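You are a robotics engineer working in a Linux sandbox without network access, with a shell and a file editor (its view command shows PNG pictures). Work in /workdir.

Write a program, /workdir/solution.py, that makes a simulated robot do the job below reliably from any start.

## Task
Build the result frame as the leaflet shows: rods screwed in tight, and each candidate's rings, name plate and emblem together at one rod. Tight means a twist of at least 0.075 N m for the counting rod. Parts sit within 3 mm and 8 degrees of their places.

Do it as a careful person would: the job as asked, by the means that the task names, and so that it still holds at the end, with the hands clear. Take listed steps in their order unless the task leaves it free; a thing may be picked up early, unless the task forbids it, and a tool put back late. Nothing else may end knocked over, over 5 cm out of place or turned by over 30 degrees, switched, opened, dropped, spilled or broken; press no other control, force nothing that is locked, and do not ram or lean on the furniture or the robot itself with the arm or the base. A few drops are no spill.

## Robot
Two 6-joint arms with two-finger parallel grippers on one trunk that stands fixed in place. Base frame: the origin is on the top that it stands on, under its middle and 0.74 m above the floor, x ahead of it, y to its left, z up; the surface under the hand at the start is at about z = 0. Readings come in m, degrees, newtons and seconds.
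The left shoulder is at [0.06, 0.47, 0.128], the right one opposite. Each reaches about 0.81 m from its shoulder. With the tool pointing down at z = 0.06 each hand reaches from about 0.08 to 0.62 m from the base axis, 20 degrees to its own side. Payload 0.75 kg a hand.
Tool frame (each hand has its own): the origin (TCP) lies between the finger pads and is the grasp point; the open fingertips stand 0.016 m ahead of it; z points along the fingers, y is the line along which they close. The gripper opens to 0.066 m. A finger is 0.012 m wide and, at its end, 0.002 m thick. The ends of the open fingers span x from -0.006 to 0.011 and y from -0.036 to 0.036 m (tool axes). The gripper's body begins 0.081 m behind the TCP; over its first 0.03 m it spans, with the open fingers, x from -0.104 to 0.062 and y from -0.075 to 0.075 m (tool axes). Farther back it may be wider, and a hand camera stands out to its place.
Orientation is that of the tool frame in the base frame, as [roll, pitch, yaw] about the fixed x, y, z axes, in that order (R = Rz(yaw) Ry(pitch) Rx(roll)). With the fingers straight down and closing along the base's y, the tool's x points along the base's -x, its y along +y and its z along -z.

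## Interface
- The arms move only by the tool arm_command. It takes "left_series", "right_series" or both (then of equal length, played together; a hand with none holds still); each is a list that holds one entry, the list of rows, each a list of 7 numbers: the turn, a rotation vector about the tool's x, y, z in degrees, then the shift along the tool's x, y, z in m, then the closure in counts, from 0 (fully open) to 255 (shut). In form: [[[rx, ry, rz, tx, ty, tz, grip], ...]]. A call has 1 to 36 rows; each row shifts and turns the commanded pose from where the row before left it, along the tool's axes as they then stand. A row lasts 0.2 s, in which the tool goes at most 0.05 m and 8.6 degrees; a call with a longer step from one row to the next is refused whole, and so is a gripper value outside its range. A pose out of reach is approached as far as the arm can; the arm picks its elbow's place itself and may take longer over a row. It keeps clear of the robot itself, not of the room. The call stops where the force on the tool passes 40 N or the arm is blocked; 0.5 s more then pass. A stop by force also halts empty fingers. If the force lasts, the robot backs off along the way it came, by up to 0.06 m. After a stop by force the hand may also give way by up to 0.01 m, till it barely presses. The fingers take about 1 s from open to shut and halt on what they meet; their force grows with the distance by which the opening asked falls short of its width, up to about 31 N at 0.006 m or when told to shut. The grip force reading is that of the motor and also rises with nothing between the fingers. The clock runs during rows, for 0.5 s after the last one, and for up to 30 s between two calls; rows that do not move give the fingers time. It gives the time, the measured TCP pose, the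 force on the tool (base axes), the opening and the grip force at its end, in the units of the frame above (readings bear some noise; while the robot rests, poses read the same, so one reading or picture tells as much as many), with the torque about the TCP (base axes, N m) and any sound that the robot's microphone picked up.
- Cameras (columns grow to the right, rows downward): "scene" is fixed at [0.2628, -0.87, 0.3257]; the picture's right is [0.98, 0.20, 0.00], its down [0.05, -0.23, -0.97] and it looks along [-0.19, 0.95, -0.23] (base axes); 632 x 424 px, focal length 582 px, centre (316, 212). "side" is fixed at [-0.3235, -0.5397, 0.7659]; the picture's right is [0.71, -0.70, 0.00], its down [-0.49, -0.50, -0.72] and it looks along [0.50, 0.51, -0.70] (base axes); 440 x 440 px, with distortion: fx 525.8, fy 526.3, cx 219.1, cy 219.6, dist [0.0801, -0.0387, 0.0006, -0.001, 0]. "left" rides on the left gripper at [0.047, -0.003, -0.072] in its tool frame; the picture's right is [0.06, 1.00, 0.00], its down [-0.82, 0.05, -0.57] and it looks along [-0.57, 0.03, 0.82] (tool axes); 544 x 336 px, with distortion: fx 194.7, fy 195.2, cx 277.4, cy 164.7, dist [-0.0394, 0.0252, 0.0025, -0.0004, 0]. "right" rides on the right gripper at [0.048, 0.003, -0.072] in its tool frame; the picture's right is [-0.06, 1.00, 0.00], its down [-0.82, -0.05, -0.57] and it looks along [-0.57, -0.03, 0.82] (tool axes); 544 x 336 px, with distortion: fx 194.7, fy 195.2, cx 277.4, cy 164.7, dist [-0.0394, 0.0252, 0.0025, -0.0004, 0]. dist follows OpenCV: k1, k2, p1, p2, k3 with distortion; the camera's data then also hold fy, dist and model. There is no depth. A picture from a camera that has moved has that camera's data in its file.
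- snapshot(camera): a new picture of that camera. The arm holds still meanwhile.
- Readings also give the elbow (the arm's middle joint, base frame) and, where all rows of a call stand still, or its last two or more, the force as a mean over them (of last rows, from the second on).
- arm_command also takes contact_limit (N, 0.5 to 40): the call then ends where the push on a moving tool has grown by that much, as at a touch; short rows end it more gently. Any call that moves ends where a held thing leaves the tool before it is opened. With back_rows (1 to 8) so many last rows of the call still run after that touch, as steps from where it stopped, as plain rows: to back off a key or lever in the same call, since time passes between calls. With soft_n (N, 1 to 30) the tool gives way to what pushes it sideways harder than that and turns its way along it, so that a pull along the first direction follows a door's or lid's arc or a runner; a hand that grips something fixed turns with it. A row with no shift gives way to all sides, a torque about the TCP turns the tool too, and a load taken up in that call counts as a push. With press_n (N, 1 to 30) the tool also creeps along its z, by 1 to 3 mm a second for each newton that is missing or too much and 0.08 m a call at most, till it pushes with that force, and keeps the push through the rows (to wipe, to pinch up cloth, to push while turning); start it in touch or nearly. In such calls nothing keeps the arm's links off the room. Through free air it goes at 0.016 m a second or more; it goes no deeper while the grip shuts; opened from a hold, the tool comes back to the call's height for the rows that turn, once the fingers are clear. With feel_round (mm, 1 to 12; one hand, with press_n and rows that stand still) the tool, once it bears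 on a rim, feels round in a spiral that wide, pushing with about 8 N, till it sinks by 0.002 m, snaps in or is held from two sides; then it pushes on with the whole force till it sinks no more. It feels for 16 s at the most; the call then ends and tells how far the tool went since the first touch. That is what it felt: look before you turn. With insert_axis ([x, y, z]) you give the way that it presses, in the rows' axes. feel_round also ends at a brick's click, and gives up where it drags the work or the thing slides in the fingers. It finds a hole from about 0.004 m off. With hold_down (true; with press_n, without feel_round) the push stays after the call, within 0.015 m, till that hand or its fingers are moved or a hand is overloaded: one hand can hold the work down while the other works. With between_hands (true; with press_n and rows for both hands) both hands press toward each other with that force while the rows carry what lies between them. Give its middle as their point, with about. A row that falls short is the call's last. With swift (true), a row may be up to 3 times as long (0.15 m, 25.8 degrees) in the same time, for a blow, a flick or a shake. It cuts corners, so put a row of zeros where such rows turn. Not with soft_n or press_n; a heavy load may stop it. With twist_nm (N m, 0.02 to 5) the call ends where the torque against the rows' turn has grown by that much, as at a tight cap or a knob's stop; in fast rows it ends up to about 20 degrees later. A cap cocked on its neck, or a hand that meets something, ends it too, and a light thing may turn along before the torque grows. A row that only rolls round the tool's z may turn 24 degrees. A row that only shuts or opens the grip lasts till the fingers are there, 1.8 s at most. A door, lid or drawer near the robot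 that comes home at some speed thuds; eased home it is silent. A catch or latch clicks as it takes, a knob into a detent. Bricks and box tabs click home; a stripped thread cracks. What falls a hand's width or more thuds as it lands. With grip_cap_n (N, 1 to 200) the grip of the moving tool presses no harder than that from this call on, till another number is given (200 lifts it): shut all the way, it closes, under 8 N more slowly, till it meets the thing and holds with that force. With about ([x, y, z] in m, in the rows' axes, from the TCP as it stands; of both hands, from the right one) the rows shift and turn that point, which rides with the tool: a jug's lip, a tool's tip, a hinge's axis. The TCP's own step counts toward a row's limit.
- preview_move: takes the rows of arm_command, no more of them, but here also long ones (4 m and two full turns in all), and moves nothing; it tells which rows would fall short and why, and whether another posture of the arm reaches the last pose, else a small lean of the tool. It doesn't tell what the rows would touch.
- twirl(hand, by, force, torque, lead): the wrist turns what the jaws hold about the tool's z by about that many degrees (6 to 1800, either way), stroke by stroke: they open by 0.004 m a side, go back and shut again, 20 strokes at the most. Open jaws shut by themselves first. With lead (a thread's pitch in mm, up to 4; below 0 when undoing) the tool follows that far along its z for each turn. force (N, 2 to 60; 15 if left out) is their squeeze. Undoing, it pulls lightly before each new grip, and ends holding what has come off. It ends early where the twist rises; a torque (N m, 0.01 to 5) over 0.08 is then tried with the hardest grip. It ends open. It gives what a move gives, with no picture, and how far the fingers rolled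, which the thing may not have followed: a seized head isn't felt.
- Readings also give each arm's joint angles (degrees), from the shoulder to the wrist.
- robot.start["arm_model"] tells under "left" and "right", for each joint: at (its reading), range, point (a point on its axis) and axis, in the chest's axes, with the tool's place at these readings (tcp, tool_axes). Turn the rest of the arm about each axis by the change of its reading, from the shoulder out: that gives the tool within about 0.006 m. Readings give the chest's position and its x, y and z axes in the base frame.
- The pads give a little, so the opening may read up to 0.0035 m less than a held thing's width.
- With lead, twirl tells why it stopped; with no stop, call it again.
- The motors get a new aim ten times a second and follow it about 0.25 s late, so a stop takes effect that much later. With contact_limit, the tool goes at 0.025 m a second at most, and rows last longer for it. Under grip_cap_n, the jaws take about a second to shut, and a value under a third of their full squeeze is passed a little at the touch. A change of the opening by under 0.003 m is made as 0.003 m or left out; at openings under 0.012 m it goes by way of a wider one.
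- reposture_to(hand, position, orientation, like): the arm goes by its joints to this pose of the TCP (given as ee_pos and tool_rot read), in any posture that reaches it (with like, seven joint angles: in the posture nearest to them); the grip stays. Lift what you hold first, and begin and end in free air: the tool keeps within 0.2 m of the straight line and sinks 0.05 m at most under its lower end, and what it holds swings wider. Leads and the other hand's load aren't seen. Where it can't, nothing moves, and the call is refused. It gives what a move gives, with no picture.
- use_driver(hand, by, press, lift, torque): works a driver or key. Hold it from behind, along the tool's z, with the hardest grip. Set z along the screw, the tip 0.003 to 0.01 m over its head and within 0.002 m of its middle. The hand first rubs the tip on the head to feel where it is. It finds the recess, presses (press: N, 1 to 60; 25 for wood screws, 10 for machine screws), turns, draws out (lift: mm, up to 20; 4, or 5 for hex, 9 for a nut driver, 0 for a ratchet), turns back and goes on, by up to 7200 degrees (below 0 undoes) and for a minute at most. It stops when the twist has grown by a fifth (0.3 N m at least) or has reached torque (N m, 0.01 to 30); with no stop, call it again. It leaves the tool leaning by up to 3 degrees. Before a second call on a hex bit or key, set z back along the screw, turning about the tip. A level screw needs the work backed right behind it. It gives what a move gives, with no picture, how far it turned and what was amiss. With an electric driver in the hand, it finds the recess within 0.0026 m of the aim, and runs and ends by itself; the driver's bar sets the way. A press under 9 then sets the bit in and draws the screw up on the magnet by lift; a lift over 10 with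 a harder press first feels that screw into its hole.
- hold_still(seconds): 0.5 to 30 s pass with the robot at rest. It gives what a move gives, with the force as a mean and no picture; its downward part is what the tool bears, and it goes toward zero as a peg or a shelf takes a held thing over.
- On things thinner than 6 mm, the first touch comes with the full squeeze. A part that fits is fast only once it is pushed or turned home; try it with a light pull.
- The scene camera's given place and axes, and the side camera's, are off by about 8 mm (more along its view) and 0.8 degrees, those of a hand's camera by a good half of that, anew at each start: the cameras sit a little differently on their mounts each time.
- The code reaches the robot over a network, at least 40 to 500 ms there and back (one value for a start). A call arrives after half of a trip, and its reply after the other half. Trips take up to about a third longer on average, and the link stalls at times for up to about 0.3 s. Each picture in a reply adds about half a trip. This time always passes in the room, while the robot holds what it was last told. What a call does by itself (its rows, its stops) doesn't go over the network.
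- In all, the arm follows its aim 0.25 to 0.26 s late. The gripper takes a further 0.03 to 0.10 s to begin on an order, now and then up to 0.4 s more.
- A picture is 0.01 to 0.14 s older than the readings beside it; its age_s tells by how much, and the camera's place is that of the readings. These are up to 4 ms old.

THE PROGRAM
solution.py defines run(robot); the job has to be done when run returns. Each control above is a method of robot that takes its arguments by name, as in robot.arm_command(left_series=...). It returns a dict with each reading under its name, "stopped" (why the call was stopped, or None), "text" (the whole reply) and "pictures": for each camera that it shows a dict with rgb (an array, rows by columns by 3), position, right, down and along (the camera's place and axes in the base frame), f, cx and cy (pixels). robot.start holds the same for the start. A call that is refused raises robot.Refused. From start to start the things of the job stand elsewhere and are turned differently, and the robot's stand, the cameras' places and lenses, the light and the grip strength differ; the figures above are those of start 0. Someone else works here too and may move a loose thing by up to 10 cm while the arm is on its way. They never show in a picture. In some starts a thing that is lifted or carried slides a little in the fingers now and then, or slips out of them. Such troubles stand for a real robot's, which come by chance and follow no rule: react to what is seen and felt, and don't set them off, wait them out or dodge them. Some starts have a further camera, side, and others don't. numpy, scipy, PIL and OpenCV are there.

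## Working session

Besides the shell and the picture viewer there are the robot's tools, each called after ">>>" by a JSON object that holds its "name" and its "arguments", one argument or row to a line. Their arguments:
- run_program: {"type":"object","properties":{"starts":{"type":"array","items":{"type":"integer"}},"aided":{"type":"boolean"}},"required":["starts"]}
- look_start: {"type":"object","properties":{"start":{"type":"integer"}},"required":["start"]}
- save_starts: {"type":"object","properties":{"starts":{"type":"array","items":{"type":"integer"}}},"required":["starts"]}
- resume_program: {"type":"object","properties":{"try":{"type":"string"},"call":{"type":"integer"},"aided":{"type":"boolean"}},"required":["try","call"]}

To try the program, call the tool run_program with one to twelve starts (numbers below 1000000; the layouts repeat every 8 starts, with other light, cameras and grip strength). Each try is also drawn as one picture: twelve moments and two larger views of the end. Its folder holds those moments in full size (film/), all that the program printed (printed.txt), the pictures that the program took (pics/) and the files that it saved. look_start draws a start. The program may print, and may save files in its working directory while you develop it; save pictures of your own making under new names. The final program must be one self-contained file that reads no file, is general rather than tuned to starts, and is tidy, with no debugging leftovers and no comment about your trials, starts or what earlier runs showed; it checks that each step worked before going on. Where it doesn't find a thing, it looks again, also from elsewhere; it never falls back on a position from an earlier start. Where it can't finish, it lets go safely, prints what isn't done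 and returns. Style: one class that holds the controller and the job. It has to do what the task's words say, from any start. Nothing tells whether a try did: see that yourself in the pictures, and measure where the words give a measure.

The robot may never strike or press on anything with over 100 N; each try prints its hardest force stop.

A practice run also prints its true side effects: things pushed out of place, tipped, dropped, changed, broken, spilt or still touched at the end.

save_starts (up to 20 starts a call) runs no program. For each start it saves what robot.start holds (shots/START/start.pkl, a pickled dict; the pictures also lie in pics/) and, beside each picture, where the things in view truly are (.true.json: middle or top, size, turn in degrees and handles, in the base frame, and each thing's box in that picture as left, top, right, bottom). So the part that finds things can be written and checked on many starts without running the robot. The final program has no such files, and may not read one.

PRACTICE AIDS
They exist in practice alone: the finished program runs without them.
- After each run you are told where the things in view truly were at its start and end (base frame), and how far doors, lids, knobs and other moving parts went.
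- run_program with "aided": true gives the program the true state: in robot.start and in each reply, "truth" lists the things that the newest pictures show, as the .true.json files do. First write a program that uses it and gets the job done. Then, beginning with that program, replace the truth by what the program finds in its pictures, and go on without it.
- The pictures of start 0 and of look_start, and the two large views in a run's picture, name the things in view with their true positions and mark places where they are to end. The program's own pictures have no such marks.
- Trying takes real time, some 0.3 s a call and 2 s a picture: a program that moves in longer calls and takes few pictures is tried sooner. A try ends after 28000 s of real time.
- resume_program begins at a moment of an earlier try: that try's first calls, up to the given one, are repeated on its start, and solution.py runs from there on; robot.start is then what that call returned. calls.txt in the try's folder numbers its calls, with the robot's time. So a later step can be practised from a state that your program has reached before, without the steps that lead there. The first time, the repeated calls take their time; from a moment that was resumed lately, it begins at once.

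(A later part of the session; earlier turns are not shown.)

```bash
cd /workdir && cat src/d_job.py
```

```text
    # ------------------------------------------------------------ keeping track of the parts

    def take_stock(self):
        """Surveys the table with both hands, calibrates them and finds the parts."""
        views = [view for arm in self.arms.values() for view in self.survey(arm, STATIONS)]
        if not self.calibrate(views):
            return False
        for part in self.parts:
            if part.pose is None and part.kind != "rod":
                self.find(views, part)
        self.fit(views, [part for part in self.parts if part.pose is not None], RESTING, (3, 2), list(self.arms.values()))
        self.fill_rack()
        return True

    def fill_rack(self):
        for k, rod in enumerate(self.rods):
            if not rod.done and rod.holder is None:
                rod.pose = self.rack.pose @ shift(0, (1 - k) * RACK_PITCH * MM, (RACK_FLOOR + STUD_LENGTH) * MM)

    def confirm(self, view, part, spread=REVISITED):
        """Refines a part's pose in a close picture, and tells whether it is about where it was."""
        before = part.pose
        if part is self.base or part is self.rack:
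            part.pose = shift(*before[:2, 3]) @ turn(Z, yaw_of(before))
        if self.support(self.fit([view], [part], spread, (12, 7, 4, 2))) > 0.5:
            return True
        part.pose = before
        return False

    def search(self, part, views=()):
        """Finds a part that is not where it was: in the last picture, or else all over the table."""
        views, side = list(views), np.sign(part.pose[1, 3]) if part.pose is not None else 1
        rounds = [(arm, [station]) for arm in sorted(self.arms.values(), key=lambda arm: -side * SIDE[arm.hand])
                  for station in STATIONS]
        for arm, stations in rounds:
            if len(views) > 1 and self.find(views, part):
                return True
            views += self.survey(arm, stations)
        return self.find(views, part)

    # ------------------------------------------------------------ planning a grip

    def grasps(self, part):
        """The ways to take a part: the tool's pose in the part's frame, its tilt and the width."""
        for (rank, (height, direction, width)), angle, tilt in product(enumerate(part.grips), part.turns, TILTS):
            grip = part.pose @ shift(0, 0, height * MM) @ turn(Z, direction + angle)
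            if abs(grip[2, 0]) < 0.3:
                tool = shift(*grip[:3, 3]) @ pointing_down(yaw_of(grip) - 90, tilt) @ shift(*-PAD)
                tool[2, 3] += max(0, 0.0035 - apply(tool, self.finger_points)[:, 2].min())
                yield SimpleNamespace(pose=inv(part.pose) @ tool, tilt=tilt, width=width * MM, rank=rank,
                                      middle=np.array([0, 0, height * MM]), across=turn(Z, direction + angle)[:3, 0])

    def merit(self, arm, tool, width, rise, part):
        """How well an arm can come straight down to a pose from so high; None if it cannot."""
        joints = [self.solve(arm, shift(0, 0, z) @ tool) for z in (0, rise)]
        if any(q is None for q in joints):
            return None
        points = self.hand_points(width)
        room = min(self.clearance(apply(shift(0, 0, z) @ tool, points), [part], 0.012)
                   for z in np.linspace(0, rise, 3))
        slack = np.minimum(np.min(joints, axis=0) - JOINT_LOW, JOINT_HIGH - np.max(joints, axis=0))
        cramped = np.maximum(0, [10, 10, 25, 10, 15, 20] - slack).sum()
        return None if room < -0.001 else 10 * np.sqrt(max(room, 0) / 0.012) - 0.15 * cramped - 0.02 * abs(joints[0][3])

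    def plans(self, part, seat):
        """The ways to bring a part to a seat, best first: arm, grasp and the turn with which it arrives."""
        plans, arrivals = [], {}
        for arm, grasp in product(self.arms.values(), self.grasps(part)):
            tool = part.pose @ grasp.pose
            if any(arm is other and norm(to_twist(inv(tool) @ pose)) < 0.3 for other, pose in self.failed):
                continue
            start = self.merit(arm, tool, self.opening(grasp), self.approach(part, tool), part)
            for angle in part.turns if start is not None else ():
                end = seat @ turn(Z, angle) @ grasp.pose
                key = arm.hand, (np.round(end, 3) + 0.0).tobytes()
                if key not in arrivals:
                    arrivals[key] = self.merit(arm, end, grasp.width + RELEASE, self.entry(part, seat) + HOVER, part)
                if arrivals[key] is not None:
                    swing = abs(self.solve(arm, tool)[5] - self.solve(arm, end)[5])
                    lean = abs(grasp.tilt - 15 * (part.kind == "rod"))
                    score = start + arrivals[key] - 0.06 * lean - 0.004 * swing - 2 * grasp.rank
                    plans.append(SimpleNamespace(arm=arm, grasp=grasp, turn=turn(Z, angle), score=score))
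        return sorted(plans, key=lambda plan: -plan.score)

    def plan(self, part, seat):
        """The best of those ways whose grasp the robot agrees to reach; None if there is none."""
        refused = []
        for plan in self.plans(part, seat):
            if not any(plan.grasp is grasp and plan.arm is arm for arm, grasp in refused):
                tool = part.pose @ plan.grasp.pose
                self.make_way(plan.arm)
                if self.reaches(plan.arm, tool, self.approach(part, tool)):
                    return plan
                refused.append((plan.arm, plan.grasp))
        return None

    @staticmethod
    def opening(grasp):
        return min(grasp.width + 0.015, 0.066)

    def approach(self, part, tool):
        """How far above its grasp the fingers clear the part's top."""
        return apply(part.pose, part.points)[:, 2].max() - apply(tool, self.finger_points)[:, 2].min() + 0.02

    def entry(self, part, seat):
        """How far above its seat a part meets what takes it."""
        if part.kind == "ring":
            return self.base.pose[2, 3] + (BASE_TOP + ROD_LENGTH) * MM - seat[2, 3]
        return part.entry * MM

    # ------------------------------------------------------------ handling a part

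    def holds(self, arm, grasp):
        return abs(self.width(arm) - grasp.width + 0.0015) < 0.003

    def pick(self, arm, part, grasp):
        """Looks at a part from above, takes it and lifts it. Tells whether it is in the hand."""
        stand = self.rack if part.kind == "rod" else part
        tool = part.pose @ grasp.pose
        rise = self.approach(part, tool)
        self.set_grip(arm, self.opening(grasp))
        above = shift(0, 0, rise) @ tool
        if not self.travel(arm, above) or not self.settle(arm, above, within=0.004, tries=2):
            self.failed.append((arm, tool))
            return False
        view = self.look(arm)
        if not self.confirm(view, stand):
            self.search(stand, [view])
            return False
        if stand is self.rack:
            self.fill_rack()
        tool = part.pose @ grasp.pose
        self.move(arm, shift(0, 0, rise / 2) @ tool, PAD)
        self.move(arm, shift(0, 0, 0.004) @ tool, PAD)
        self.settle(arm, tool, PAD, within=0.0012, tries=4)
        self.relax(arm)
        found = inv(self.tool(arm)) @ part.pose
        if norm(self.offset(arm, tool, PAD)) < 0.004:
            self.set_grip(arm, 0)
        if arm.grip == 255 and self.holds(arm, grasp):
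            part.pose, part.holder, arm.load = self.clasped(found, grasp), arm, part
        else:
            self.failed.append((arm, tool))
            self.set_grip(arm, self.opening(grasp))
        self.move(arm, shift(0, 0, 0.05 if stand is self.rack else 0.03) @ self.tool(arm))
        return arm.load is part

    @staticmethod
    def clasped(pose, grasp):
        """A part's pose in the tool's frame once the fingers have squared and centred it."""
        middle, across = apply(pose, grasp.middle), pose[:3, :3] @ grasp.across
        squared = from_twist(np.r_[middle * [1, 0, 1], np.cross(across, Y * np.sign(across[1]))])
        return squared @ shift(*-middle) @ pose

    def check_load(self, view, part):
        """Fits the held part to a picture, and follows it if it has slid in the fingers."""
        before = part.pose
        still = self.support(self.fit([view], [part], HELD, (4, 2)))
        kept, part.pose = part.pose, before
        if self.support(self.fit([view], [part], SLID, (20, 12, 7, 4, 2))) < still + 0.12:
            part.pose = kept

    def press(self, arm, part, target, depths):
        """Lowers the held part from just above a pose to these depths below it, for as long as it
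        follows. Returns how far it got."""
        tip, goal = self.tip(part), target @ inv(part.pose)
        self.settle(arm, shift(0, 0, 0.004) @ goal, tip, within=0.0006, tries=7)
        for depth in depths:
            self.move(arm, shift(0, 0, -depth) @ goal, tip, speed=0.004)
            sunk = -self.offset(arm, goal, tip)[2]
            self.relax(arm)
            if sunk < depth - 0.0035:
                break
        return sunk

    @staticmethod
    def tip(part):
        """The middle of a held part's lower end, in the tool's frame."""
        return apply(part.pose, [0, 0, part.points[:, 2].min()])

    def insert(self, arm, part, place, grasp):
        """Brings the held part to its place on the base and lowers it in, feeling whether it goes."""
        entry = self.entry(part, self.base.pose @ place)
        surface = None
        for attempt, aside in enumerate(NEARBY):
            above = shift(0, 0, entry + HOVER) @ self.base.pose @ place @ inv(part.pose)
            if attempt:
                self.move(arm, shift(0, 0, max(0, -self.offset(arm, above)[2])) @ self.tool(arm))
            elif not self.travel(arm, above):
                return False
            view = self.look(arm)
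            if not self.holds(arm, grasp):
                return False
            self.check_load(view, part)
            self.confirm(view, self.base)
            mouth = shift(*aside, entry) @ self.base.pose @ place
            if part.kind == "rod":
                if surface is None:
                    surface = self.press(arm, part, mouth @ shift(0, 0.008), [0.005])
                    self.move(arm, shift(0, 0, 0.005) @ self.tool(arm))
                entered = self.press(arm, part, mouth, [surface + 0.007]) > surface + entry / 2
            else:
                entered = self.press(arm, part, mouth, [0.006, 0.0095]) > 0.0055
            if entered and self.lower(arm, part, self.base.pose @ place) and self.holds(arm, grasp):
                return True
        return False

    def lower(self, arm, part, seat):
        """Takes a part that has entered down to its seat; a ring as far as the rod lets the hand come."""
        goal, tip = seat @ inv(part.pose), self.tip(part)
        if part.kind == "ring":
            points = self.hand_points(self.width(arm))
            while self.clearance(apply(goal, points)) < 0.002:
                goal = shift(0, 0, 0.002) @ goal
        while self.offset(arm, goal, tip)[2] > 0.008:
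            height = self.offset(arm, goal, tip)[2]
            step = shift(0, 0, max(0.004, height - 0.03)) @ goal
            self.move(arm, step, tip, speed=0.012)
            if norm(self.offset(arm, step, tip)) > 0.0045 or self.offset(arm, goal, tip)[2] > height - 0.001:
                self.relax(arm)
                return False
        self.move(arm, shift(0, 0, -0.003) @ goal, tip, speed=0.004)
        off = self.offset(arm, goal, tip)
        self.relax(arm)
        return norm(off[:2]) < 0.0045 and off[2] < 0.0025

    def release(self, arm, grasp):
        """Opens the fingers a little, draws them up clear of the part and turns the camera on it."""
        part, tool = arm.load, self.tool(arm)
        part.pose, part.holder, arm.load = tool @ part.pose, None, None
        self.set_grip(arm, grasp.width + RELEASE)
        top = max(apply(part.pose, part.points)[:, 2].max(), (BASE_TOP + ROD_LENGTH) * MM)
        rise = top - apply(tool, self.finger_points)[:, 2].min() + 0.02
        self.play(arm, self.climb(arm, tool, tool[2, 3] + rise), speed=0.02)
        self.set_grip(arm, 0.066)
        if lean_of(tool) > 15:
            self.travel(arm, tool @ shift(0, 0, rise / tool[2, 2]))

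    def is_seated(self, arm, part, place):
        """Looks whether a part sits in its place on the base."""
        view = self.look(arm)
        part.pose = self.base.pose @ place
        self.confirm(view, self.base)
        part.pose = self.base.pose @ place
        seen = self.confirm(view, part, REVISITED / 4 + HELD)
        off = inv(self.base.pose @ place) @ part.pose
        return seen and norm(off[:3, 3]) < 0.003 and lean_of(off) < 5

    def put_in(self, part, place):
        """Takes a part from where it is to its place on the base, trying again where that fails."""
        self.failed = []
        for _ in range(6):
            if part.pose is None and not self.search(part):
                return False
            plan = self.plan(part, self.base.pose @ place)
            if plan is None:
                return False
            arm, turned = plan.arm, place @ plan.turn
            if not self.pick(arm, part, plan.grasp):
                continue
            if not self.insert(arm, part, turned, plan.grasp):
                return False
            self.release(arm, plan.grasp)
            return self.is_seated(arm, part, turned) or True
        return False

    def attach(self, part, place):
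        """From now on a part counts as a piece of the base."""
        self.base.solids = self.base.solids + moved(part.solids, place)
        part.pose, part.done = None, True

    # ------------------------------------------------------------ screwing a rod in

    def grip_rod(self, arm, rod, place, azimuth, inset):
        """Grips a standing rod from above, this far from the wrist's axis."""
        def goal():
            return self.base.pose @ place @ shift(0, 0, 0.08) @ pointing_down(azimuth) @ shift(-inset)
        self.settle(arm, goal(), within=0.002, tries=2)
        self.confirm(self.look(arm), self.base)
        rod.pose = self.base.pose @ place @ shift(0, 0, THREAD_LENGTH / 2 * MM)
        self.settle(arm, goal(), within=0.0008, tries=4)
        self.relax(arm)
        return self.set_grip(arm, 0) > 0.007

    def screw(self, rod, place):
        """Turns a rod in stroke by stroke till the twist rises, then tightens it till the fingers slip."""
        stand = self.base.pose @ place
        arm = self.arms["left" if stand[1, 3] > 0.05 else "right"]
        self.make_way(arm)
        self.set_grip(arm, 0.028)
        upright = stand @ shift(0, 0, 0.08) @ pointing_down(0)
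        first = (-SIDE[arm.hand] * self.solve(arm, upright)[5] + 150)
        start = stand @ shift(0, 0, 0.08) @ pointing_down(first)
        self.travel(arm, shift(0, 0, 0.07) @ start)
        loose, seated = [], False
        for stroke in range(16):
            if not self.grip_rod(arm, rod, place, first, 0.001):
                return False
            turned = 0
            while turned < 300 and not seated:
                twist, turned = self.roll(arm, 30), turned + 30
                if stroke and twist > np.median(loose) + 0.05:
                    seated = np.mean([self.roll(arm, 5) for _ in range(3)]) > np.median(loose) + 0.05
                    turned += 15
                else:
                    loose.append(twist)
            self.set_grip(arm, 0.028)
            self.roll(arm, -turned)
            if seated:
                break
        twists = []
        for _ in range(5 * seated):
            self.grip_rod(arm, rod, place, first, 0.0025)
            twists.append(np.mean([self.roll(arm, 6) for _ in range(4)]) - np.median(loose))
            self.set_grip(arm, 0.028)
            self.roll(arm, -24)
            if len(twists) > 1 and np.mean(twists[-2:]) > TIGHT:
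                break
        self.note("screw", stroke, turned, np.median(loose), np.std(loose), np.round(twists, 3))
        self.move(arm, shift(0, 0, 0.06) @ self.tool(arm))
        return seated

    # ------------------------------------------------------------ the steps

    def steps(self):
        """The leaflet's steps in their order: each part with its place on the base."""
        def place(x, k, z):
            return shift(x * MM, (1 - k) * PITCH * MM, (BASE_TOP + z) * MM)
        bar = ROD_LENGTH - SOCKET_DEPTH
        return ([(rod, place(HOLE_X, k, 0)) for k, rod in enumerate(self.rods)]
                + [(ring, place(HOLE_X, k, n * RING_HEIGHT)) for k in range(3) for n, ring in enumerate(self.rings[k])]
                + [(plate, place(POCKET_X, k, 0)) for k, plate in enumerate(self.plates)]
                + [(self.bar, place(HOLE_X, 1, bar))]
                + [(emblem, place(HOLE_X, k, bar + BAR_HEIGHT)) for k, emblem in enumerate(self.emblems)])

    def fit_part(self, part, place):
        if part.kind == "rod":
            done = self.put_in(part, place @ shift(0, 0, THREAD_LENGTH * MM)) and self.screw(part, place)
        else:
            done = self.put_in(part, place)
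        if done:
            self.attach(part, place)
        return done

    def build(self):
        if self.take_stock():
            for part, place in self.steps():
                if not self.fit_part(part, place):
                    break
        for arm in self.arms.values():
            self.park(arm)
```

```bash
cd /workdir && cat devrun.py xfull.py sm.py dv.py sub.py mk.sh; nproc; free -g
```

```text
# ======== dev harness
import pickle,time,traceback
np.set_printoptions(precision=1,suppress=True,linewidth=200)
LOG=[];WID=[];TRACE=[];MARKS=[];T0=time.process_time();CALLS=[0]
def note(*a):
    print(*[round(x,3) if isinstance(x,float) else x for x in a],file=open('notes.txt','a'))
def state(J):
    return dict(parts=[(p.pose,p.holder and p.holder.hand,p.done) for p in J.parts],arms={h:(a.errors,a.lens.white) for h,a in J.arms.items()},
                extra={k:getattr(J,k) for k in KEEP if hasattr(J,k)})
KEEP=('faces','racked')
def mm(p): t=to_twist(p);return np.r_[t[:3]*1e3,np.degrees(t[3:])]
class Counting:
    def __init__(s,r,start=None): s.r=r;s.start=start or r.start;s.Refused=r.Refused
    def __getattr__(s,k):
        f=getattr(s.r,k)
        def g(**kw):
            CALLS[0]+=1;r=f(**kw)
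            if 'left_width' in r: WID.append((CALLS[0],r['time'],r['left_width'],r['right_width'],r['left_ee_pos'],r['right_ee_pos']))
            snd=[l for l in r.get('text','').split('\n') if 'sound' in l or 'heard' in l or 'out of reach' in l]
            if r.get('stopped') or snd: note('  !!',CALLS[0],r.get('stopped') or '',' '.join(snd)[:200])
            return r
        return g
class Dev(ResultFrameJob):
    tag=''
    def note(s,*a): note('  ',*a)
    def make_view(s,arm,pic):
        LOG.append(dict(tag=s.tag,cam=arm.hand,pic={**pic,'rgb':cv2.imencode('.png',pic['rgb'])[1]},r={k:v for k,v in s.reading.items() if k not in('pictures','text')},state=state(s),call=CALLS[0]))
        return super().make_view(arm,pic)
    def play(s,arm,path,*a,**k):
        q0,c0,s0=s.joints(arm),arm.command,arm.slack;r=super().play(arm,path,*a,**k)
        TRACE.append((arm.hand,q0,c0,s0,path[-1],arm.command,arm.slack,s.joints(arm),r,len(path)));return r
    def support(s,M):
        s.last=super().support(M);return s.last
    def confirm(s,view,part,*a,**k):
        b=part.pose;r=super().confirm(view,part,*a,**k)
        d=mm(part.pose@inv(b)) if part.holder else np.r_[(part.pose-b)[:3,3]*1e3,mm(part.pose@inv(b))[3:]]
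        if not(s.quiet and r and norm(d[:3])<2.5): note(f'    #{len(LOG)-1}',part.kind+'*'*bool(part.holder),'' if r else 'FAIL',f'{s.last:.2f}',d)
        return r
    quiet=False
    def screw(s,*a):
        s.quiet=True;r=super().screw(*a);s.quiet=False;return r
    def plan(s,part,seat):
        t=time.process_time();p=super().plan(part,seat)
        if p is None: note('  no plan')
        else: note('  plan',p.arm.hand,'tilt',p.grasp.tilt,'az',round(yaw_of(part.pose@p.grasp.pose@turn(Y,180))),round(yaw_of(seat@p.turn@p.grasp.pose@turn(Y,180))),'score',round(p.score,1),'at',part.pose[:3,3]*1e3,'cpu',round(time.process_time()-t,1))
        return p
    def press(s,arm,part,target,depths):
        n=len(TRACE);r=super().press(arm,part,target,depths);tip=s.tip(part);g=target@inv(part.pose);k=max(i for i in range(n,len(TRACE)) if i==n or (apply(s.true_tool(arm,TRACE[i][1]),tip)-apply(g,tip))[2]>.002)
        note('    press',round(r*1e3,1),'n',k-n,'before',(apply(s.true_tool(arm,TRACE[k][1]),tip)-apply(g,tip))*1e3,'after',s.offset(arm,g,tip)*1e3,'w',round(s.width(arm)*1e3,1));return r
    def lower(s,arm,part,seat):
        r=super().lower(arm,part,seat);note('    lowered','' if r else 'FAIL',s.offset(arm,seat@inv(part.pose),s.tip(part))*1e3,round(s.width(arm)*1e3,1));return r
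    def check_load(s,view,part):
        b=part.pose;t=s.tip(part);super().check_load(view,part);d=np.r_[(s.tip(part)-t)*1e3,mm(part.pose@inv(b))[3:]]
        note(f'    #{len(LOG)-1} held',f'{s.support(s.matches([view],[part],2)):.2f}',d,'WARN slid'*bool(norm(d[:3])>1.5 or abs(d[4])>2))
    def holds(s,arm,grasp):
        r=super().holds(arm,grasp)
        if not r: note('    WARN not held',s.width(arm),'call',CALLS[0])
        return r
    def reaches(s,*a):
        r=super().reaches(*a)
        if not r: note('    refused')
        return r
    def pick(s,arm,part,grasp):
        r=super().pick(arm,part,grasp)
        if not r: note('    pick FAILED',s.width(arm))
        return r
    def search(s,part,*a,**k):
        n=len(LOG);r=super().search(part,*a,**k);note('    SEARCH',part.name,r,len(LOG)-n,'pics',part.pose is not None and (part.pose[:3,3]*1e3,round(lean_of(part.pose))));return r
    def fit_part(s,part,place):
        MARKS.append(dict(call=CALLS[0],state=state(s),name=part.name));s.tag=part.name
        note(f'[{len(MARKS)-1}]',part.name,'call',CALLS[0],'t',round(s.reading['time']));r=super().fit_part(part,place)
        if not r: note('  NOT DONE',part.name)
        dump(s);return r
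    def extra(s,cam):
        p=s.robot.snapshot(camera=cam)['pictures'][cam];cv2.imwrite(f'x{len(LOG):03d}_{s.tag}_{cam}.png',p['rgb'][:,:,::-1])
def dump(J): pickle.dump(dict(log=LOG,trace=TRACE,start=J.robot.start,end=state(J),marks=MARKS,wid=WID),open('log.pkl','wb'))
def devwrap(robot,f,start=None):
    J=Dev(Counting(robot,start))
    try: f(J)
    except Exception: note(traceback.format_exc());print(traceback.format_exc()[-600:])
    note('END done',sum(p.done for p in J.parts),'cpu',round(time.process_time()-T0,1),'sim',J.reading['time'],'pics',len(LOG));dump(J)
def load_state(J,st):
    for h,(e,w) in st['arms'].items(): J.arms[h].errors,J.arms[h].lens.white,J.arms[h].load=e,w,None
    J.base.solids=base_solids('wood');places={id(p):pl for p,pl in J.steps()}
    for p,(pose,h,done) in zip(J.parts,st['parts']):
        p.pose,p.holder,p.done=pose,h and J.arms[h],done
        if h: J.arms[h].load=p
        if done: J.attach(p,places[id(p)])
    for k,v in st.get('extra',{}).items(): setattr(J,k,v)
def resumed(robot,f,path,mark):
    """restore the state stored at mark `mark` of an earlier try"""
    D=pickle.load(open('/workdir/runs/'+path+'/log.pkl','rb'))
    def g(J):
        m=D['marks'][mark];load_state(J,m['state']);CALLS[0]=m['call']
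        J.reading=J.robot.hold_still(seconds=.5)
        for h,a in J.arms.items():
            a.command=a.expected=J.joints(a);a.grip=255 if J.reading[h+'_grasp_force']>10 else int(np.clip(round(255*(1-J.width(a)/.066)),0,255))
        f(J)
    devwrap(robot,g,D['start'])
def rest(J):
    for part,place in J.steps():
        if not part.done and not J.fit_part(part,place): break
    for a in J.arms.values(): J.park(a)
def run(robot): devwrap(robot,lambda J:J.build())
"""sm.py RUN [start [step...]] : summary of a run's notes"""
import sys,glob,re
run=int(sys.argv[1]);st=sys.argv[2] if len(sys.argv)>2 else '*';want=sys.argv[3:]
for f in sorted(glob.glob(f'/workdir/runs/{run:03d}_start{st}/notes.txt'),key=lambda f:int(re.findall(r'start(\d+)',f)[0])):
    T=re.sub(r' +',' ',open(f).read()).replace('[ ','[').replace('-0. ','0 ').replace('0. ','0 ');B=re.split(r'\n(?=\[\d+\] )','\n'+T)
    if want:
        for b in B:
            if b and b.split(']')[0][1:] in want or (b is B[0] and 'h' in want): print('\n'.join(l[:150] for l in b.split('\n')))
        continue
    o=[];odd=[]
    for b in B:
        m=re.match(r'\[(\d+)\] (.*?) call',b);n=len(re.findall(r'^ press',b,re.M))
        if m: o.append(f"{n}"+('' if b.count(' plan ')==1 else f"p{b.count(' plan ')}")+('|' if m[1] in('2','7','10','12','15','16') else ''))
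        for l in b.split('\n'):
            if re.search('FAIL|NOT |SEARCH|!!|Error|no plan|RELAY|WARN',l): odd.append((f'[{m[1]}]' if m else '')+l[:95].replace(' [0 0 0 0 0 0.]','').replace(' [0 0 0 0 0 -0.]',''))
    sc=re.findall(r'screw (.*)',T)
    print(f.split('/')[3][4:],' '.join(o),(re.findall(r'END (.*)',T) or ['running'])[0],'\n    screw',' ; '.join(sc))
    for l in odd[:12]: print('   ',l)
"""dev helpers: load the program from its pieces, replay logs, draw overlays"""
import types,time,sys,glob,os
os.environ['OMP_NUM_THREADS']='1'
from tools import *
np.set_printoptions(precision=3,suppress=True,linewidth=170)
exec(''.join(open(f).read() for f in sorted(glob.glob('/workdir/src/[a-d]_*.py'))))
def job_from(D,idx=None):
    J=ResultFrameJob(SimpleNamespace(start=D['start']));V=[]
    for l in (D['log'] if idx is None else [D['log'][i] for i in idx]):
        J.reading=l['r'];V.append(J.make_view(J.arms[l['cam']],l['pic']))
    return J,V
def overlay(J,v,k=2,parts=None,reach=2):
    im=cv2.resize(v.rgb,None,fx=k,fy=k,interpolation=cv2.INTER_CUBIC)
    for p in parts or J.parts:
        if p.pose is None: continue
        m=J.match(v,p,reach)
        if m is None: continue
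        px=m.found-m.miss[:,None]*m.normal
        for (u,w),ok,o in zip(px,(m.weight>.15)&(abs(m.miss)<1.2),m.outer):
            cv2.circle(im,(int((u+.5)*k*16-8),int((w+.5)*k*16-8)),14,((0,255,255) if o else (255,255,255)) if ok else (255,0,0),-1,cv2.LINE_AA,4)
    return im
def truth(s):
    out={}
    for f in glob.glob(f'/workdir/shots/{s%8}/pics/*.true.json'):
        for t in json.load(open(f))['things']: out[(t['name'],tuple(t['centre']))]=t
    return list(out.values())
def replay(run,s):
    """returns J, log; view(J,l) restores the state of that moment and gives the view"""
    D=pickle.load(open(f'/workdir/runs/{run:03d}_start{s}/log.pkl','rb'));J=ResultFrameJob(SimpleNamespace(start=D['start']));J.D=D
    for l in D['log']: l['pic']['rgb']=cv2.imdecode(l['pic']['rgb'],1)
    return J,D['log']
def load_state(J,st):
    for h,(e,w) in st['arms'].items(): J.arms[h].errors,J.arms[h].lens.white,J.arms[h].load=e,w,None
    J.base.solids=base_solids('wood');places={id(p):pl for p,pl in J.steps()}
    for p,(pose,h,done) in zip(J.parts,st['parts']):
        p.pose,p.holder,p.done=pose,h and J.arms[h],done
        if h: J.arms[h].load=p
        if done: J.attach(p,places[id(p)])
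    for k,v in st.get('extra',{}).items(): setattr(J,k,v)
restore=load_state
def view(J,l):
    restore(J,l['state']);J.reading=l['r'];return J.make_view(J.arms[l['cam']],l['pic'])
A,B,C,D=['/workdir/src/'+x for x in('a_head.py','b_see.py','c_move.py','d_job.py')]
def sub(f,a,b,n=1):
    s=open(f).read();assert s.count(a)>=1,(f,a);open(f,'w').write(s.replace(a,b) if n==0 else s.replace(a,b,n))
def between(f,a,b,new):
    s=open(f).read();i=s.index(a);j=s.index(b,i) if b else len(s);open(f,'w').write(s[:i]+new+s[j:])
#!/bin/sh
cd /workdir && cat src/[a-d]_*.py devrun.py $1 > solution.py && python -c "import ast;ast.parse(open('solution.py').read())"
2
               total        used        free      shared  buff/cache   available
Mem:               3           0           3           0           0           3
Swap:              0           0           0
```

>>> {"name": "run_program", "arguments": {
  "starts": [0,1,2,4,5,6,7,9]
}}

```text
start 0: the program ran to its end; ended at 710 s after 581 calls; force stops 0; side effects: none; picture: runs/017_start0/film.png
truly, at the start (base frame, m): frame base middle [0.18, 0.013, 0.019], turned -89.0 degrees; vote ring middle [0.306, 0.227, 0.008], turned -76.0 degrees; vote ring middle [0.306, 0.299, 0.008], turned -100.0 degrees; vote ring middle [0.26, 0.369, 0.008], turned -105.0 degrees; vote ring middle [0.313, 0.455, 0.008], turned -73.0 degrees; vote ring middle [0.061, 0.147, 0.008], turned -91.0 degrees; name plate middle [-0.007, -0.097, 0.015], turned -74.0 degrees; star emblem middle [0.154, -0.224, 0.032], turned -78.0 degrees; vote ring middle [0.187, 0.228, 0.008], turned -57.0 degrees; vote ring middle [0.173, 0.385, 0.008], turned -88.0 degrees; vote ring middle [0.019, 0.228, 0.008], turned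 -87.0 degrees; name plate middle [0.025, -0.231, 0.015], turned -56.0 degrees; tree emblem middle [0.087, -0.261, 0.031], turned -91.0 degrees; vote ring middle [0.026, 0.294, 0.008], turned -114.0 degrees; vote ring middle [0.108, 0.31, 0.008], turned -80.0 degrees; name plate middle [0.094, -0.331, 0.015], turned -73.0 degrees
truly, at the end (base frame, m): frame base middle [0.181, 0.016, 0.019], turned -89.0 degrees; vote ring middle [0.306, 0.227, 0.008], turned -76.0 degrees; vote ring middle [0.306, 0.299, 0.008], turned -100.0 degrees; vote ring middle [0.26, 0.369, 0.008], turned -105.0 degrees; vote ring middle [0.313, 0.455, 0.008], turned -73.0 degrees; vote ring middle [0.061, 0.147, 0.008], turned -91.0 degrees; name plate middle [-0.007, -0.097, 0.015], turned -74.0 degrees; star emblem middle [0.154, -0.224, 0.032], turned -78.0 degrees; vote ring middle [0.187, 0.228, 0.008], turned -57.0 degrees; vote ring middle [0.173, 0.385, 0.008], turned -88.0 degrees; vote ring middle [0.019, 0.228, 0.008], turned -87.0 degrees; name plate middle [0.025, -0.231, 0.015], turned -56.0 degrees; tree emblem middle [0.087, -0.261, 0.031], turned -91.0 degrees; vote ring middle [0.026, 0.294, 0.008], turned -114.0 degrees; vote ring middle [0.108, 0.31, 0.008], turned -80.0 degrees; name plate middle [0.094, -0.331, 0.015], turned -73.0 degrees

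start 1: the program ran to its end; ended at 1013 s after 824 calls; force stops 0; side effects: none; picture: runs/017_start1/film.png
truly, at the start (base frame, m): frame base middle [0.188, 0.006, 0.019], turned -92.0 degrees; vote ring middle [0.296, 0.204, 0.008], turned -92.0 degrees; vote ring middle [0.284, 0.27, 0.008], turned -74.0 degrees; vote ring middle [0.284, 0.378, 0.008], turned -72.0 degrees; vote ring middle [0.361, 0.425, 0.008], turned -123.0 degrees; vote ring middle [0.213, 0.198, 0.008], turned -102.0 degrees; name plate middle [0.086, -0.166, 0.015], turned -86.0 degrees; star emblem middle [0.182, -0.208, 0.032], turned -78.0 degrees; vote ring middle [0.173, 0.293, 0.008], turned -83.0 degrees; vote ring middle [0.211, 0.386, 0.008], turned -104.0 degrees; vote ring middle [0.077, 0.155, 0.008], turned -89.0 degrees; name plate middle [-0.018, -0.236, 0.015], turned -66.0 degrees; tree emblem middle [0.059, -0.264, 0.031], turned -77.0 degrees; vote ring middle [0.097, 0.231, 0.008], turned -71.0 degrees; vote ring middle [0.01, 0.3, 0.008], turned -123.0 degrees; name plate middle [-0.035, -0.312, 0.015], turned -89.0 degrees
truly, at the end (base frame, m): frame base middle [0.184, 0.002, 0.019], turned -94.0 degrees; vote ring middle [0.21, 0.085, 0.07], turned -121.0 degrees; vote ring middle [0.209, 0.085, 0.054], turned -98.0 degrees; vote ring middle [0.21, 0.085, 0.086], turned -121.0 degrees; vote ring middle [0.361, 0.425, 0.008], turned -123.0 degrees; vote ring middle [0.209, 0.084, 0.038], turned -106.0 degrees; name plate middle [0.086, -0.166, 0.015], turned -86.0 degrees; star emblem middle [0.182, -0.208, 0.032], turned -78.0 degrees; vote ring middle [0.173, 0.293, 0.008], turned -83.0 degrees; vote ring middle [0.211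, 0.386, 0.008], turned -104.0 degrees; vote ring middle [0.077, 0.155, 0.008], turned -89.0 degrees; name plate middle [-0.018, -0.236, 0.015], turned -66.0 degrees; tree emblem middle [0.059, -0.264, 0.031], turned -77.0 degrees; vote ring middle [0.097, 0.231, 0.008], turned -71.0 degrees; vote ring middle [0.01, 0.3, 0.008], turned -123.0 degrees; name plate middle [-0.035, -0.312, 0.015], turned -89.0 degrees

start 2: the program ran to its end; ended at 1359 s after 1013 calls; force stops 0; side effects: rf star plate is still touched; picture: runs/017_start2/film.png
truly, at the start (base frame, m): frame base middle [0.128, 0.036, 0.019], turned -95.0 degrees; vote ring middle [0.275, 0.158, 0.008], turned -98.0 degrees; vote ring middle [0.256, 0.268, 0.008], turned -101.0 degrees; vote ring middle [0.261, 0.377, 0.008], turned -76.0 degrees; vote ring middle [0.223, 0.486, 0.008], turned -125.0 degrees; vote ring middle [0.182, 0.236, 0.008], turned -86.0 degrees; name plate middle [0.112, -0.159, 0.015], turned -113.0 degrees; star emblem middle [0.169, -0.166, 0.032], turned -100.0 degrees; vote ring middle [0.19, 0.3, 0.008], turned -86.0 degrees; vote ring middle [0.181, 0.373, 0.008], turned -78.0 degrees; vote ring middle [0.11, 0.227, 0.008], turned -85.0 degrees; name plate middle [-0.012, -0.176, 0.015], turned -95.0 degrees; tree emblem middle [0.162, -0.27, 0.031], turned -88.0 degrees; vote ring middle [0.083, 0.303, 0.008], turned -84.0 degrees; vote ring middle [0.014, 0.252, 0.008], turned -104.0 degrees; name plate middle [0.006, -0.339, 0.015], turned -51.0 degrees
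truly, at the end (base frame, m): frame base middle [0.129, 0.026, 0.019], turned -99.0 degrees; vote ring middle [0.163, 0.107, 0.038], turned -114.0 degrees; vote ring middle [0.162, 0.107, 0.086], turned -138.0 degrees; vote ring middle [0.163, 0.107, 0.07], turned -130.0 degrees; vote ring middle [0.162, 0.107, 0.102], turned 158.0 degrees; vote ring middle [0.162, 0.107, 0.054], turned -100.0 degrees; name plate middle [0.109, 0.122, 0.053], turned -100.0 degrees; star emblem middle [0.169, -0.166, 0.032], turned -100.0 degrees; vote ring middle [0.149, 0.023, 0.054], turned -116.0 degrees; vote ring middle [0.149, 0.023, 0.07], turned -125.0 degrees; vote ring middle [0.15, 0.023, 0.038], turned -92.0 degrees; name plate middle [-0.012, -0.176, 0.015], turned -95.0 degrees; tree emblem middle [0.162, -0.27, 0.031], turned -88.0 degrees; vote ring middle [0.137, -0.061, 0.038], turned -127.0 degrees; vote ring middle [0.137, -0.061, 0.054], turned -50.0 degrees; name plate middle [0.006, -0.339, 0.015], turned -51.0 degrees
, mouth, [0.006, 0.0095]) > 0.0055
              ~~~~~~~~~~^^^^^^^^^^^^^^^^^^^^^^^^^^^^^^^^^^^
  File "solution.py", line 1262, in press
    n=len(TRACE);r=super().press(arm,part,target,depths);tip=s.tip(part);g=target@inv(part.pose);k=max(i for i in range(n,len(TRACE)) if i==n or (apply(s.true_tool(arm,TRACE[i][1]),tip)-apply(g,tip))[2]>.002)
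                                                                                                   ~~~^^^^^^^^^^^^^^^^^^^^^^^^^^^^^^^^^^^^^^^^^^^^^^^^^^^^^^^^^^^^^^^^^^^^^^^^^^^^^^^^^^^^^^^^^^^^^^^^^^^^^^^^^^
ValueError: max() iterable argument is empty

start 4: the program ran to its end; ended at 1851 s after 1428 calls; force stops 0; side effects: none; picture: runs/017_start4/film.png
truly, at the start (base frame, m): frame base middle [0.143, 0.022, 0.019], turned -99.0 degrees; vote ring middle [0.25, 0.21, 0.008], turned -91.0 degrees; vote ring middle [0.254, 0.307, 0.008], turned -91.0 degrees; vote ring middle [0.254, 0.371, 0.008], turned -74.0 degrees; vote ring middle [0.35, 0.463, 0.008], turned -102.0 degrees; vote ring middle [0.178, 0.225, 0.008], turned -85.0 degrees; name plate middle [-0.002, -0.121, 0.015], turned -120.0 degrees; star emblem middle [0.21, -0.164, 0.032], turned -91.0 degrees; vote ring middle [0.188, 0.304, 0.008], turned -96.0 degrees; vote ring middle [0.18, 0.368, 0.008], turned -107.0 degrees; vote ring middle [-0.008, 0.165, 0.008], turned -74.0 degrees; name plate middle [0.045, -0.283, 0.015], turned -99.0 degrees; tree emblem middle [0.183, -0.267, 0.031], turned -101.0 degrees; vote ring middle [0.11, 0.21, 0.008], turned -81.0 degrees; vote ring middle [0.02, 0.314, 0.008], turned -115.0 degrees; name plate middle [-0.012, -0.322, 0.015], turned -96.0 degrees
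truly, at the end (base frame, m): frame base middle [0.14, 0.015, 0.019], turned -102.0 degrees; vote ring middle [0.178, 0.093, 0.038], turned -109.0 degrees; vote ring middle [0.178, 0.093, 0.07], turned -132.0 degrees; vote ring middle [0.178, 0.094, 0.086], turned -123.0 degrees; vote ring middle [0.179, 0.094, 0.102], turned -168.0 degrees; vote ring middle [0.178, 0.094, 0.054], turned -90.0 degrees; name plate middle [0.125, 0.105, 0.045], turned -102.0 degrees; star emblem middle [0.177, 0.094, 0.175], turned -102.0 degrees; vote ring middle [0.161, 0.01, 0.038], turned -125.0 degrees; vote ring middle [0.161, 0.011, 0.07], turned -171.0 degrees; vote ring middle [0.161, 0.01, 0.054], turned -49.0 degrees; name plate middle [0.107, 0.022, 0.045], turned -102.0 degrees; tree emblem middle [0.16, 0.011, 0.175], turned -102.0 degrees; vote ring middle [0.143, -0.072, 0.038], turned -70.0 degrees; vote ring middle [0.143, -0.072, 0.054], turned 61.0 degrees; name plate middle [0.089, -0.061, 0.045], turned 78.0 degrees

start 5: the program ran to its end; ended at 1630 s after 1178 calls; force stops 2, the hardest at 40 N; side effects: rf star plate is still touched; picture: runs/017_start5/film.png
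truly, at the start (base frame, m): frame base middle [0.147, 0.033, 0.019], turned -86.0 degrees; vote ring middle [0.332, 0.116, 0.008], turned -90.0 degrees; vote ring middle [0.281, 0.287, 0.008], turned -60.0 degrees; vote ring middle [0.312, 0.37, 0.008], turned -75.0 degrees; vote ring middle [0.202, 0.491, 0.008], turned -122.0 degrees; vote ring middle [0.18, 0.231, 0.008], turned -73.0 degrees; name plate middle [-0.008, -0.113, 0.015], turned -65.0 degrees; star emblem middle [0.179, -0.221, 0.032], turned -76.0 degrees; vote ring middle [0.185, 0.296, 0.008], turned -90.0 degrees; vote ring middle [0.171, 0.392, 0.008], turned -100.0 degrees; vote ring middle [0.048, 0.242, 0.008], turned -104.0 degrees; name plate middle [0.015, -0.218, 0.015], turned -120.0 degrees; tree emblem middle [0.119, -0.237, 0.031], turned -75.0 degrees; vote ring middle [0.114, 0.31, 0.008], turned -84.0 degrees; vote ring middle [0.001, 0.332, 0.008], turned -60.0 degrees; name plate middle [0.113, -0.325, 0.015], turned -120.0 degrees
truly, at the end (base frame, m): frame base middle [0.145, 0.022, 0.019], turned -91.0 degrees; vote ring middle [0.165, 0.107, 0.054], turned -108.0 degrees; vote ring middle [0.166, 0.107, 0.07], turned -89.0 degrees; vote ring middle [0.166, 0.107, 0.086], turned -123.0 degrees; vote ring middle [0.166, 0.106, 0.102], turned -178.0 degrees; vote ring middle [0.167, 0.106, 0.038], turned -80.0 degrees; name plate middle [0.262, -0.413, 0.199], turned 91.0 degrees; star emblem middle [0.179, -0.221, 0.032], turned -76.0 degrees; vote ring middle [0.165, 0.021, 0.038], turned -89.0 degrees; vote ring middle [0.164, 0.021, 0.07], turned -166.0 degrees; vote ring middle [0.165, 0.022, 0.054], turned -86.0 degrees; name plate middle [0.015, -0.218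, 0.015], turned -120.0 degrees; tree emblem middle [0.119, -0.237, 0.031], turned -75.0 degrees; vote ring middle [0.163, -0.064, 0.038], turned -5.0 degrees; vote ring middle [0.164, -0.064, 0.054], turned -170.0 degrees; name plate middle [0.113, -0.325, 0.015], turned -120.0 degrees

start 6: the program ran to its end; ended at 1448 s after 1141 calls; force stops 0; side effects: rf star plate is still touched; picture: runs/017_start6/film.png
truly, at the start (base frame, m): frame base middle [0.149, 0.046, 0.019], turned -90.0 degrees; vote ring middle [0.267, 0.205, 0.008], turned -91.0 degrees; vote ring middle [0.27, 0.277, 0.008], turned -64.0 degrees; vote ring middle [0.348, 0.369, 0.008], turned -122.0 degrees; vote ring middle [0.251, 0.48, 0.008], turned -118.0 degrees; vote ring middle [0.185, 0.226, 0.008], turned -91.0 degrees; name plate middle [0.01, -0.095, 0.015], turned -94.0 degrees; star emblem middle [0.187, -0.183, 0.032], turned -99.0 degrees; vote ring middle [0.176, 0.305, 0.008], turned -99.0 degrees; vote ring middle [0.226, 0.396, 0.008], turned -82.0 degrees; vote ring middle [0.037, 0.172, 0.008], turned -79.0 degrees; name plate middle [0.079, -0.153, 0.015], turned -127.0 degrees; tree emblem middle [0.035, -0.256, 0.031], turned -97.0 degrees; vote ring middle [-0.001, 0.289, 0.008], turned -76.0 degrees; vote ring middle [0.078, 0.24, 0.008], turned -112.0 degrees; name plate middle [0.195, -0.412, 0.015], turned -93.0 degrees
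truly, at the end (base frame, m): frame base middle [0.144, 0.051, 0.019], turned -92.0 degrees; vote ring middle [0.168, 0.135, 0.038], turned -121.0 degrees; vote ring middle [0.167, 0.136, 0.054], turned -93.0 degrees; vote ring middle [0.168, 0.136, 0.086], turned -173.0 degrees; vote ring middle [0.168, 0.135, 0.102], turned 179.0 degrees; vote ring middle [0.167, 0.136, 0.07], turned -100.0 degrees; name plate middle [0.265, -0.419, 0.245], turned -179.0 degrees; star emblem middle [0.187, -0.183, 0.032], turned -99.0 degrees; vote ring middle [0.165, 0.05, 0.054], turned -122.0 degrees; vote ring middle [0.165, 0.051, 0.07], turned -141.0 degrees; vote ring middle [0.165, 0.05, 0.038], turned -57.0 degrees; name plate middle [0.079, -0.153, 0.015], turned -127.0 degrees; tree emblem middle [0.035, -0.256, 0.031], turned -97.0 degrees; vote ring middle [0.162, -0.035, 0.054], turned -92.0 degrees; vote ring middle [0.161, -0.034, 0.038], turned -91.0 degrees; name plate middle [0.195, -0.412, 0.015], turned -93.0 degrees

start 7: the program ran to its end; ended at 1839 s after 1475 calls; force stops 0; side effects: none; picture: runs/017_start7/film.png
truly, at the start (base frame, m): frame base middle [0.135, -0.01, 0.019], turned -82.0 degrees; vote ring middle [0.338, 0.166, 0.008], turned -96.0 degrees; vote ring middle [0.33, 0.26, 0.008], turned -102.0 degrees; vote ring middle [0.274, 0.33, 0.008], turned -75.0 degrees; vote ring middle [0.21, 0.423, 0.008], turned -130.0 degrees; vote ring middle [0.264, 0.188, 0.008], turned -76.0 degrees; name plate middle [0.002, -0.134, 0.015], turned -101.0 degrees; star emblem middle [0.159, -0.232, 0.032], turned -66.0 degrees; vote ring middle [0.241, 0.257, 0.008], turned -100.0 degrees; vote ring middle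 [0.206, 0.339, 0.008], turned -100.0 degrees; vote ring middle [-0.013, 0.113, 0.008], turned -111.0 degrees; name plate middle [0.096, -0.271, 0.015], turned -123.0 degrees; tree emblem middle [0.182, -0.357, 0.031], turned -129.0 degrees; vote ring middle [0.177, 0.215, 0.008], turned -96.0 degrees; vote ring middle [0.088, 0.2, 0.008], turned -76.0 degrees; name plate middle [-0.005, -0.278, 0.015], turned -128.0 degrees
truly, at the end (base frame, m): frame base middle [0.136, -0.012, 0.019], turned -84.0 degrees; vote ring middle [0.147, 0.074, 0.07], turned -129.0 degrees; vote ring middle [0.147, 0.074, 0.038], turned -148.0 degrees; vote ring middle [0.147, 0.074, 0.086], turned -119.0 degrees; vote ring middle [0.146, 0.074, 0.102], turned 167.0 degrees; vote ring middle [0.147, 0.073, 0.054], turned -98.0 degrees; name plate middle [0.092, 0.069, 0.045], turned -84.0 degrees; star emblem middle [0.146, 0.075, 0.175], turned -84.0 degrees; vote ring middle [0.156, -0.011, 0.038], turned -97.0 degrees; vote ring middle [0.156, -0.011, 0.07], turned -140.0 degrees; vote ring middle [0.156, -0.011, 0.054], turned -84.0 degrees; name plate middle [0.102, -0.016, 0.045], turned 95.0 degrees; tree emblem middle [0.156, -0.009, 0.174], turned -84.0 degrees; vote ring middle [0.165, -0.094, 0.038], turned -120.0 degrees; vote ring middle [0.165, -0.095, 0.054], turned 23.0 degrees; name plate middle [0.111, -0.1, 0.045], turned -84.0 degrees

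start 9: the program ran to its end; ended at 115 s after 79 calls; force stops 1, the hardest at 40 N; side effects: rf rod0 is still touched; picture: runs/017_start9/film.png
truly, at the start (base frame, m): frame base middle [0.188, 0.006, 0.019], turned -92.0 degrees; vote ring middle [0.296, 0.204, 0.008], turned -92.0 degrees; vote ring middle [0.284, 0.27, 0.008], turned -74.0 degrees; vote ring middle [0.284, 0.378, 0.008], turned -72.0 degrees; vote ring middle [0.361, 0.425, 0.008], turned -123.0 degrees; vote ring middle [0.213, 0.198, 0.008], turned -102.0 degrees; name plate middle [0.086, -0.166, 0.015], turned -86.0 degrees; star emblem middle [0.182, -0.208, 0.032], turned -78.0 degrees; vote ring middle [0.173, 0.293, 0.008], turned -83.0 degrees; vote ring middle [0.211, 0.386, 0.008], turned -104.0 degrees; vote ring middle [0.077, 0.155, 0.008], turned -89.0 degrees; name plate middle [-0.018, -0.236, 0.015], turned -66.0 degrees; tree emblem middle [0.059, -0.264, 0.031], turned -77.0 degrees; vote ring middle [0.097, 0.231, 0.008], turned -71.0 degrees; vote ring middle [0.01, 0.3, 0.008], turned -123.0 degrees; name plate middle [-0.035, -0.312, 0.015], turned -89.0 degrees
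truly, at the end (base frame, m): frame base middle [0.192, 0.013, 0.024], turned -92.0 degrees; vote ring middle [0.296, 0.204, 0.008], turned -92.0 degrees; vote ring middle [0.284, 0.27, 0.008], turned -74.0 degrees; vote ring middle [0.284, 0.378, 0.008], turned -72.0 degrees; vote ring middle [0.361, 0.425, 0.008], turned -123.0 degrees; vote ring middle [0.213, 0.198, 0.008], turned -102.0 degrees; name plate middle [0.086, -0.166, 0.015], turned -86.0 degrees; star emblem middle [0.182, -0.208, 0.032], turned -78.0 degrees; vote ring middle [0.173, 0.293, 0.008], turned -83.0 degrees; vote ring middle [0.211, 0.386, 0.008], turned -104.0 degrees; vote ring middle [0.077, 0.155, 0.008], turned -89.0 degrees; name plate middle [-0.018, -0.236, 0.015], turned -66.0 degrees; tree emblem middle [0.059, -0.264, 0.031], turned -77.0 degrees; vote ring middle [0.097, 0.231, 0.008], turned -71.0 degrees; vote ring middle [0.01, 0.3, 0.008], turned -123.0 degrees; name plate middle [-0.035, -0.312, 0.015], turned -89.0 degrees
 + 0.007]) > surface + entry / 2
              ~~~~~~~~~~^^^^^^^^^^^^^^^^^^^^^^^^^^^^^^^^^^^^^
  File "solution.py", line 1262, in press
    n=len(TRACE);r=super().press(arm,part,target,depths);tip=s.tip(part);g=target@inv(part.pose);k=max(i for i in range(n,len(TRACE)) if i==n or (apply(s.true_tool(arm,TRACE[i][1]),tip)-apply(g,tip))[2]>.002)
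                                                                                                   ~~~^^^^^^^^^^^^^^^^^^^^^^^^^^^^^^^^^^^^^^^^^^^^^^^^^^^^^^^^^^^^^^^^^^^^^^^^^^^^^^^^^^^^^^^^^^^^^^^^^^^^^^^^^^
ValueError: max() iterable argument is empty
```

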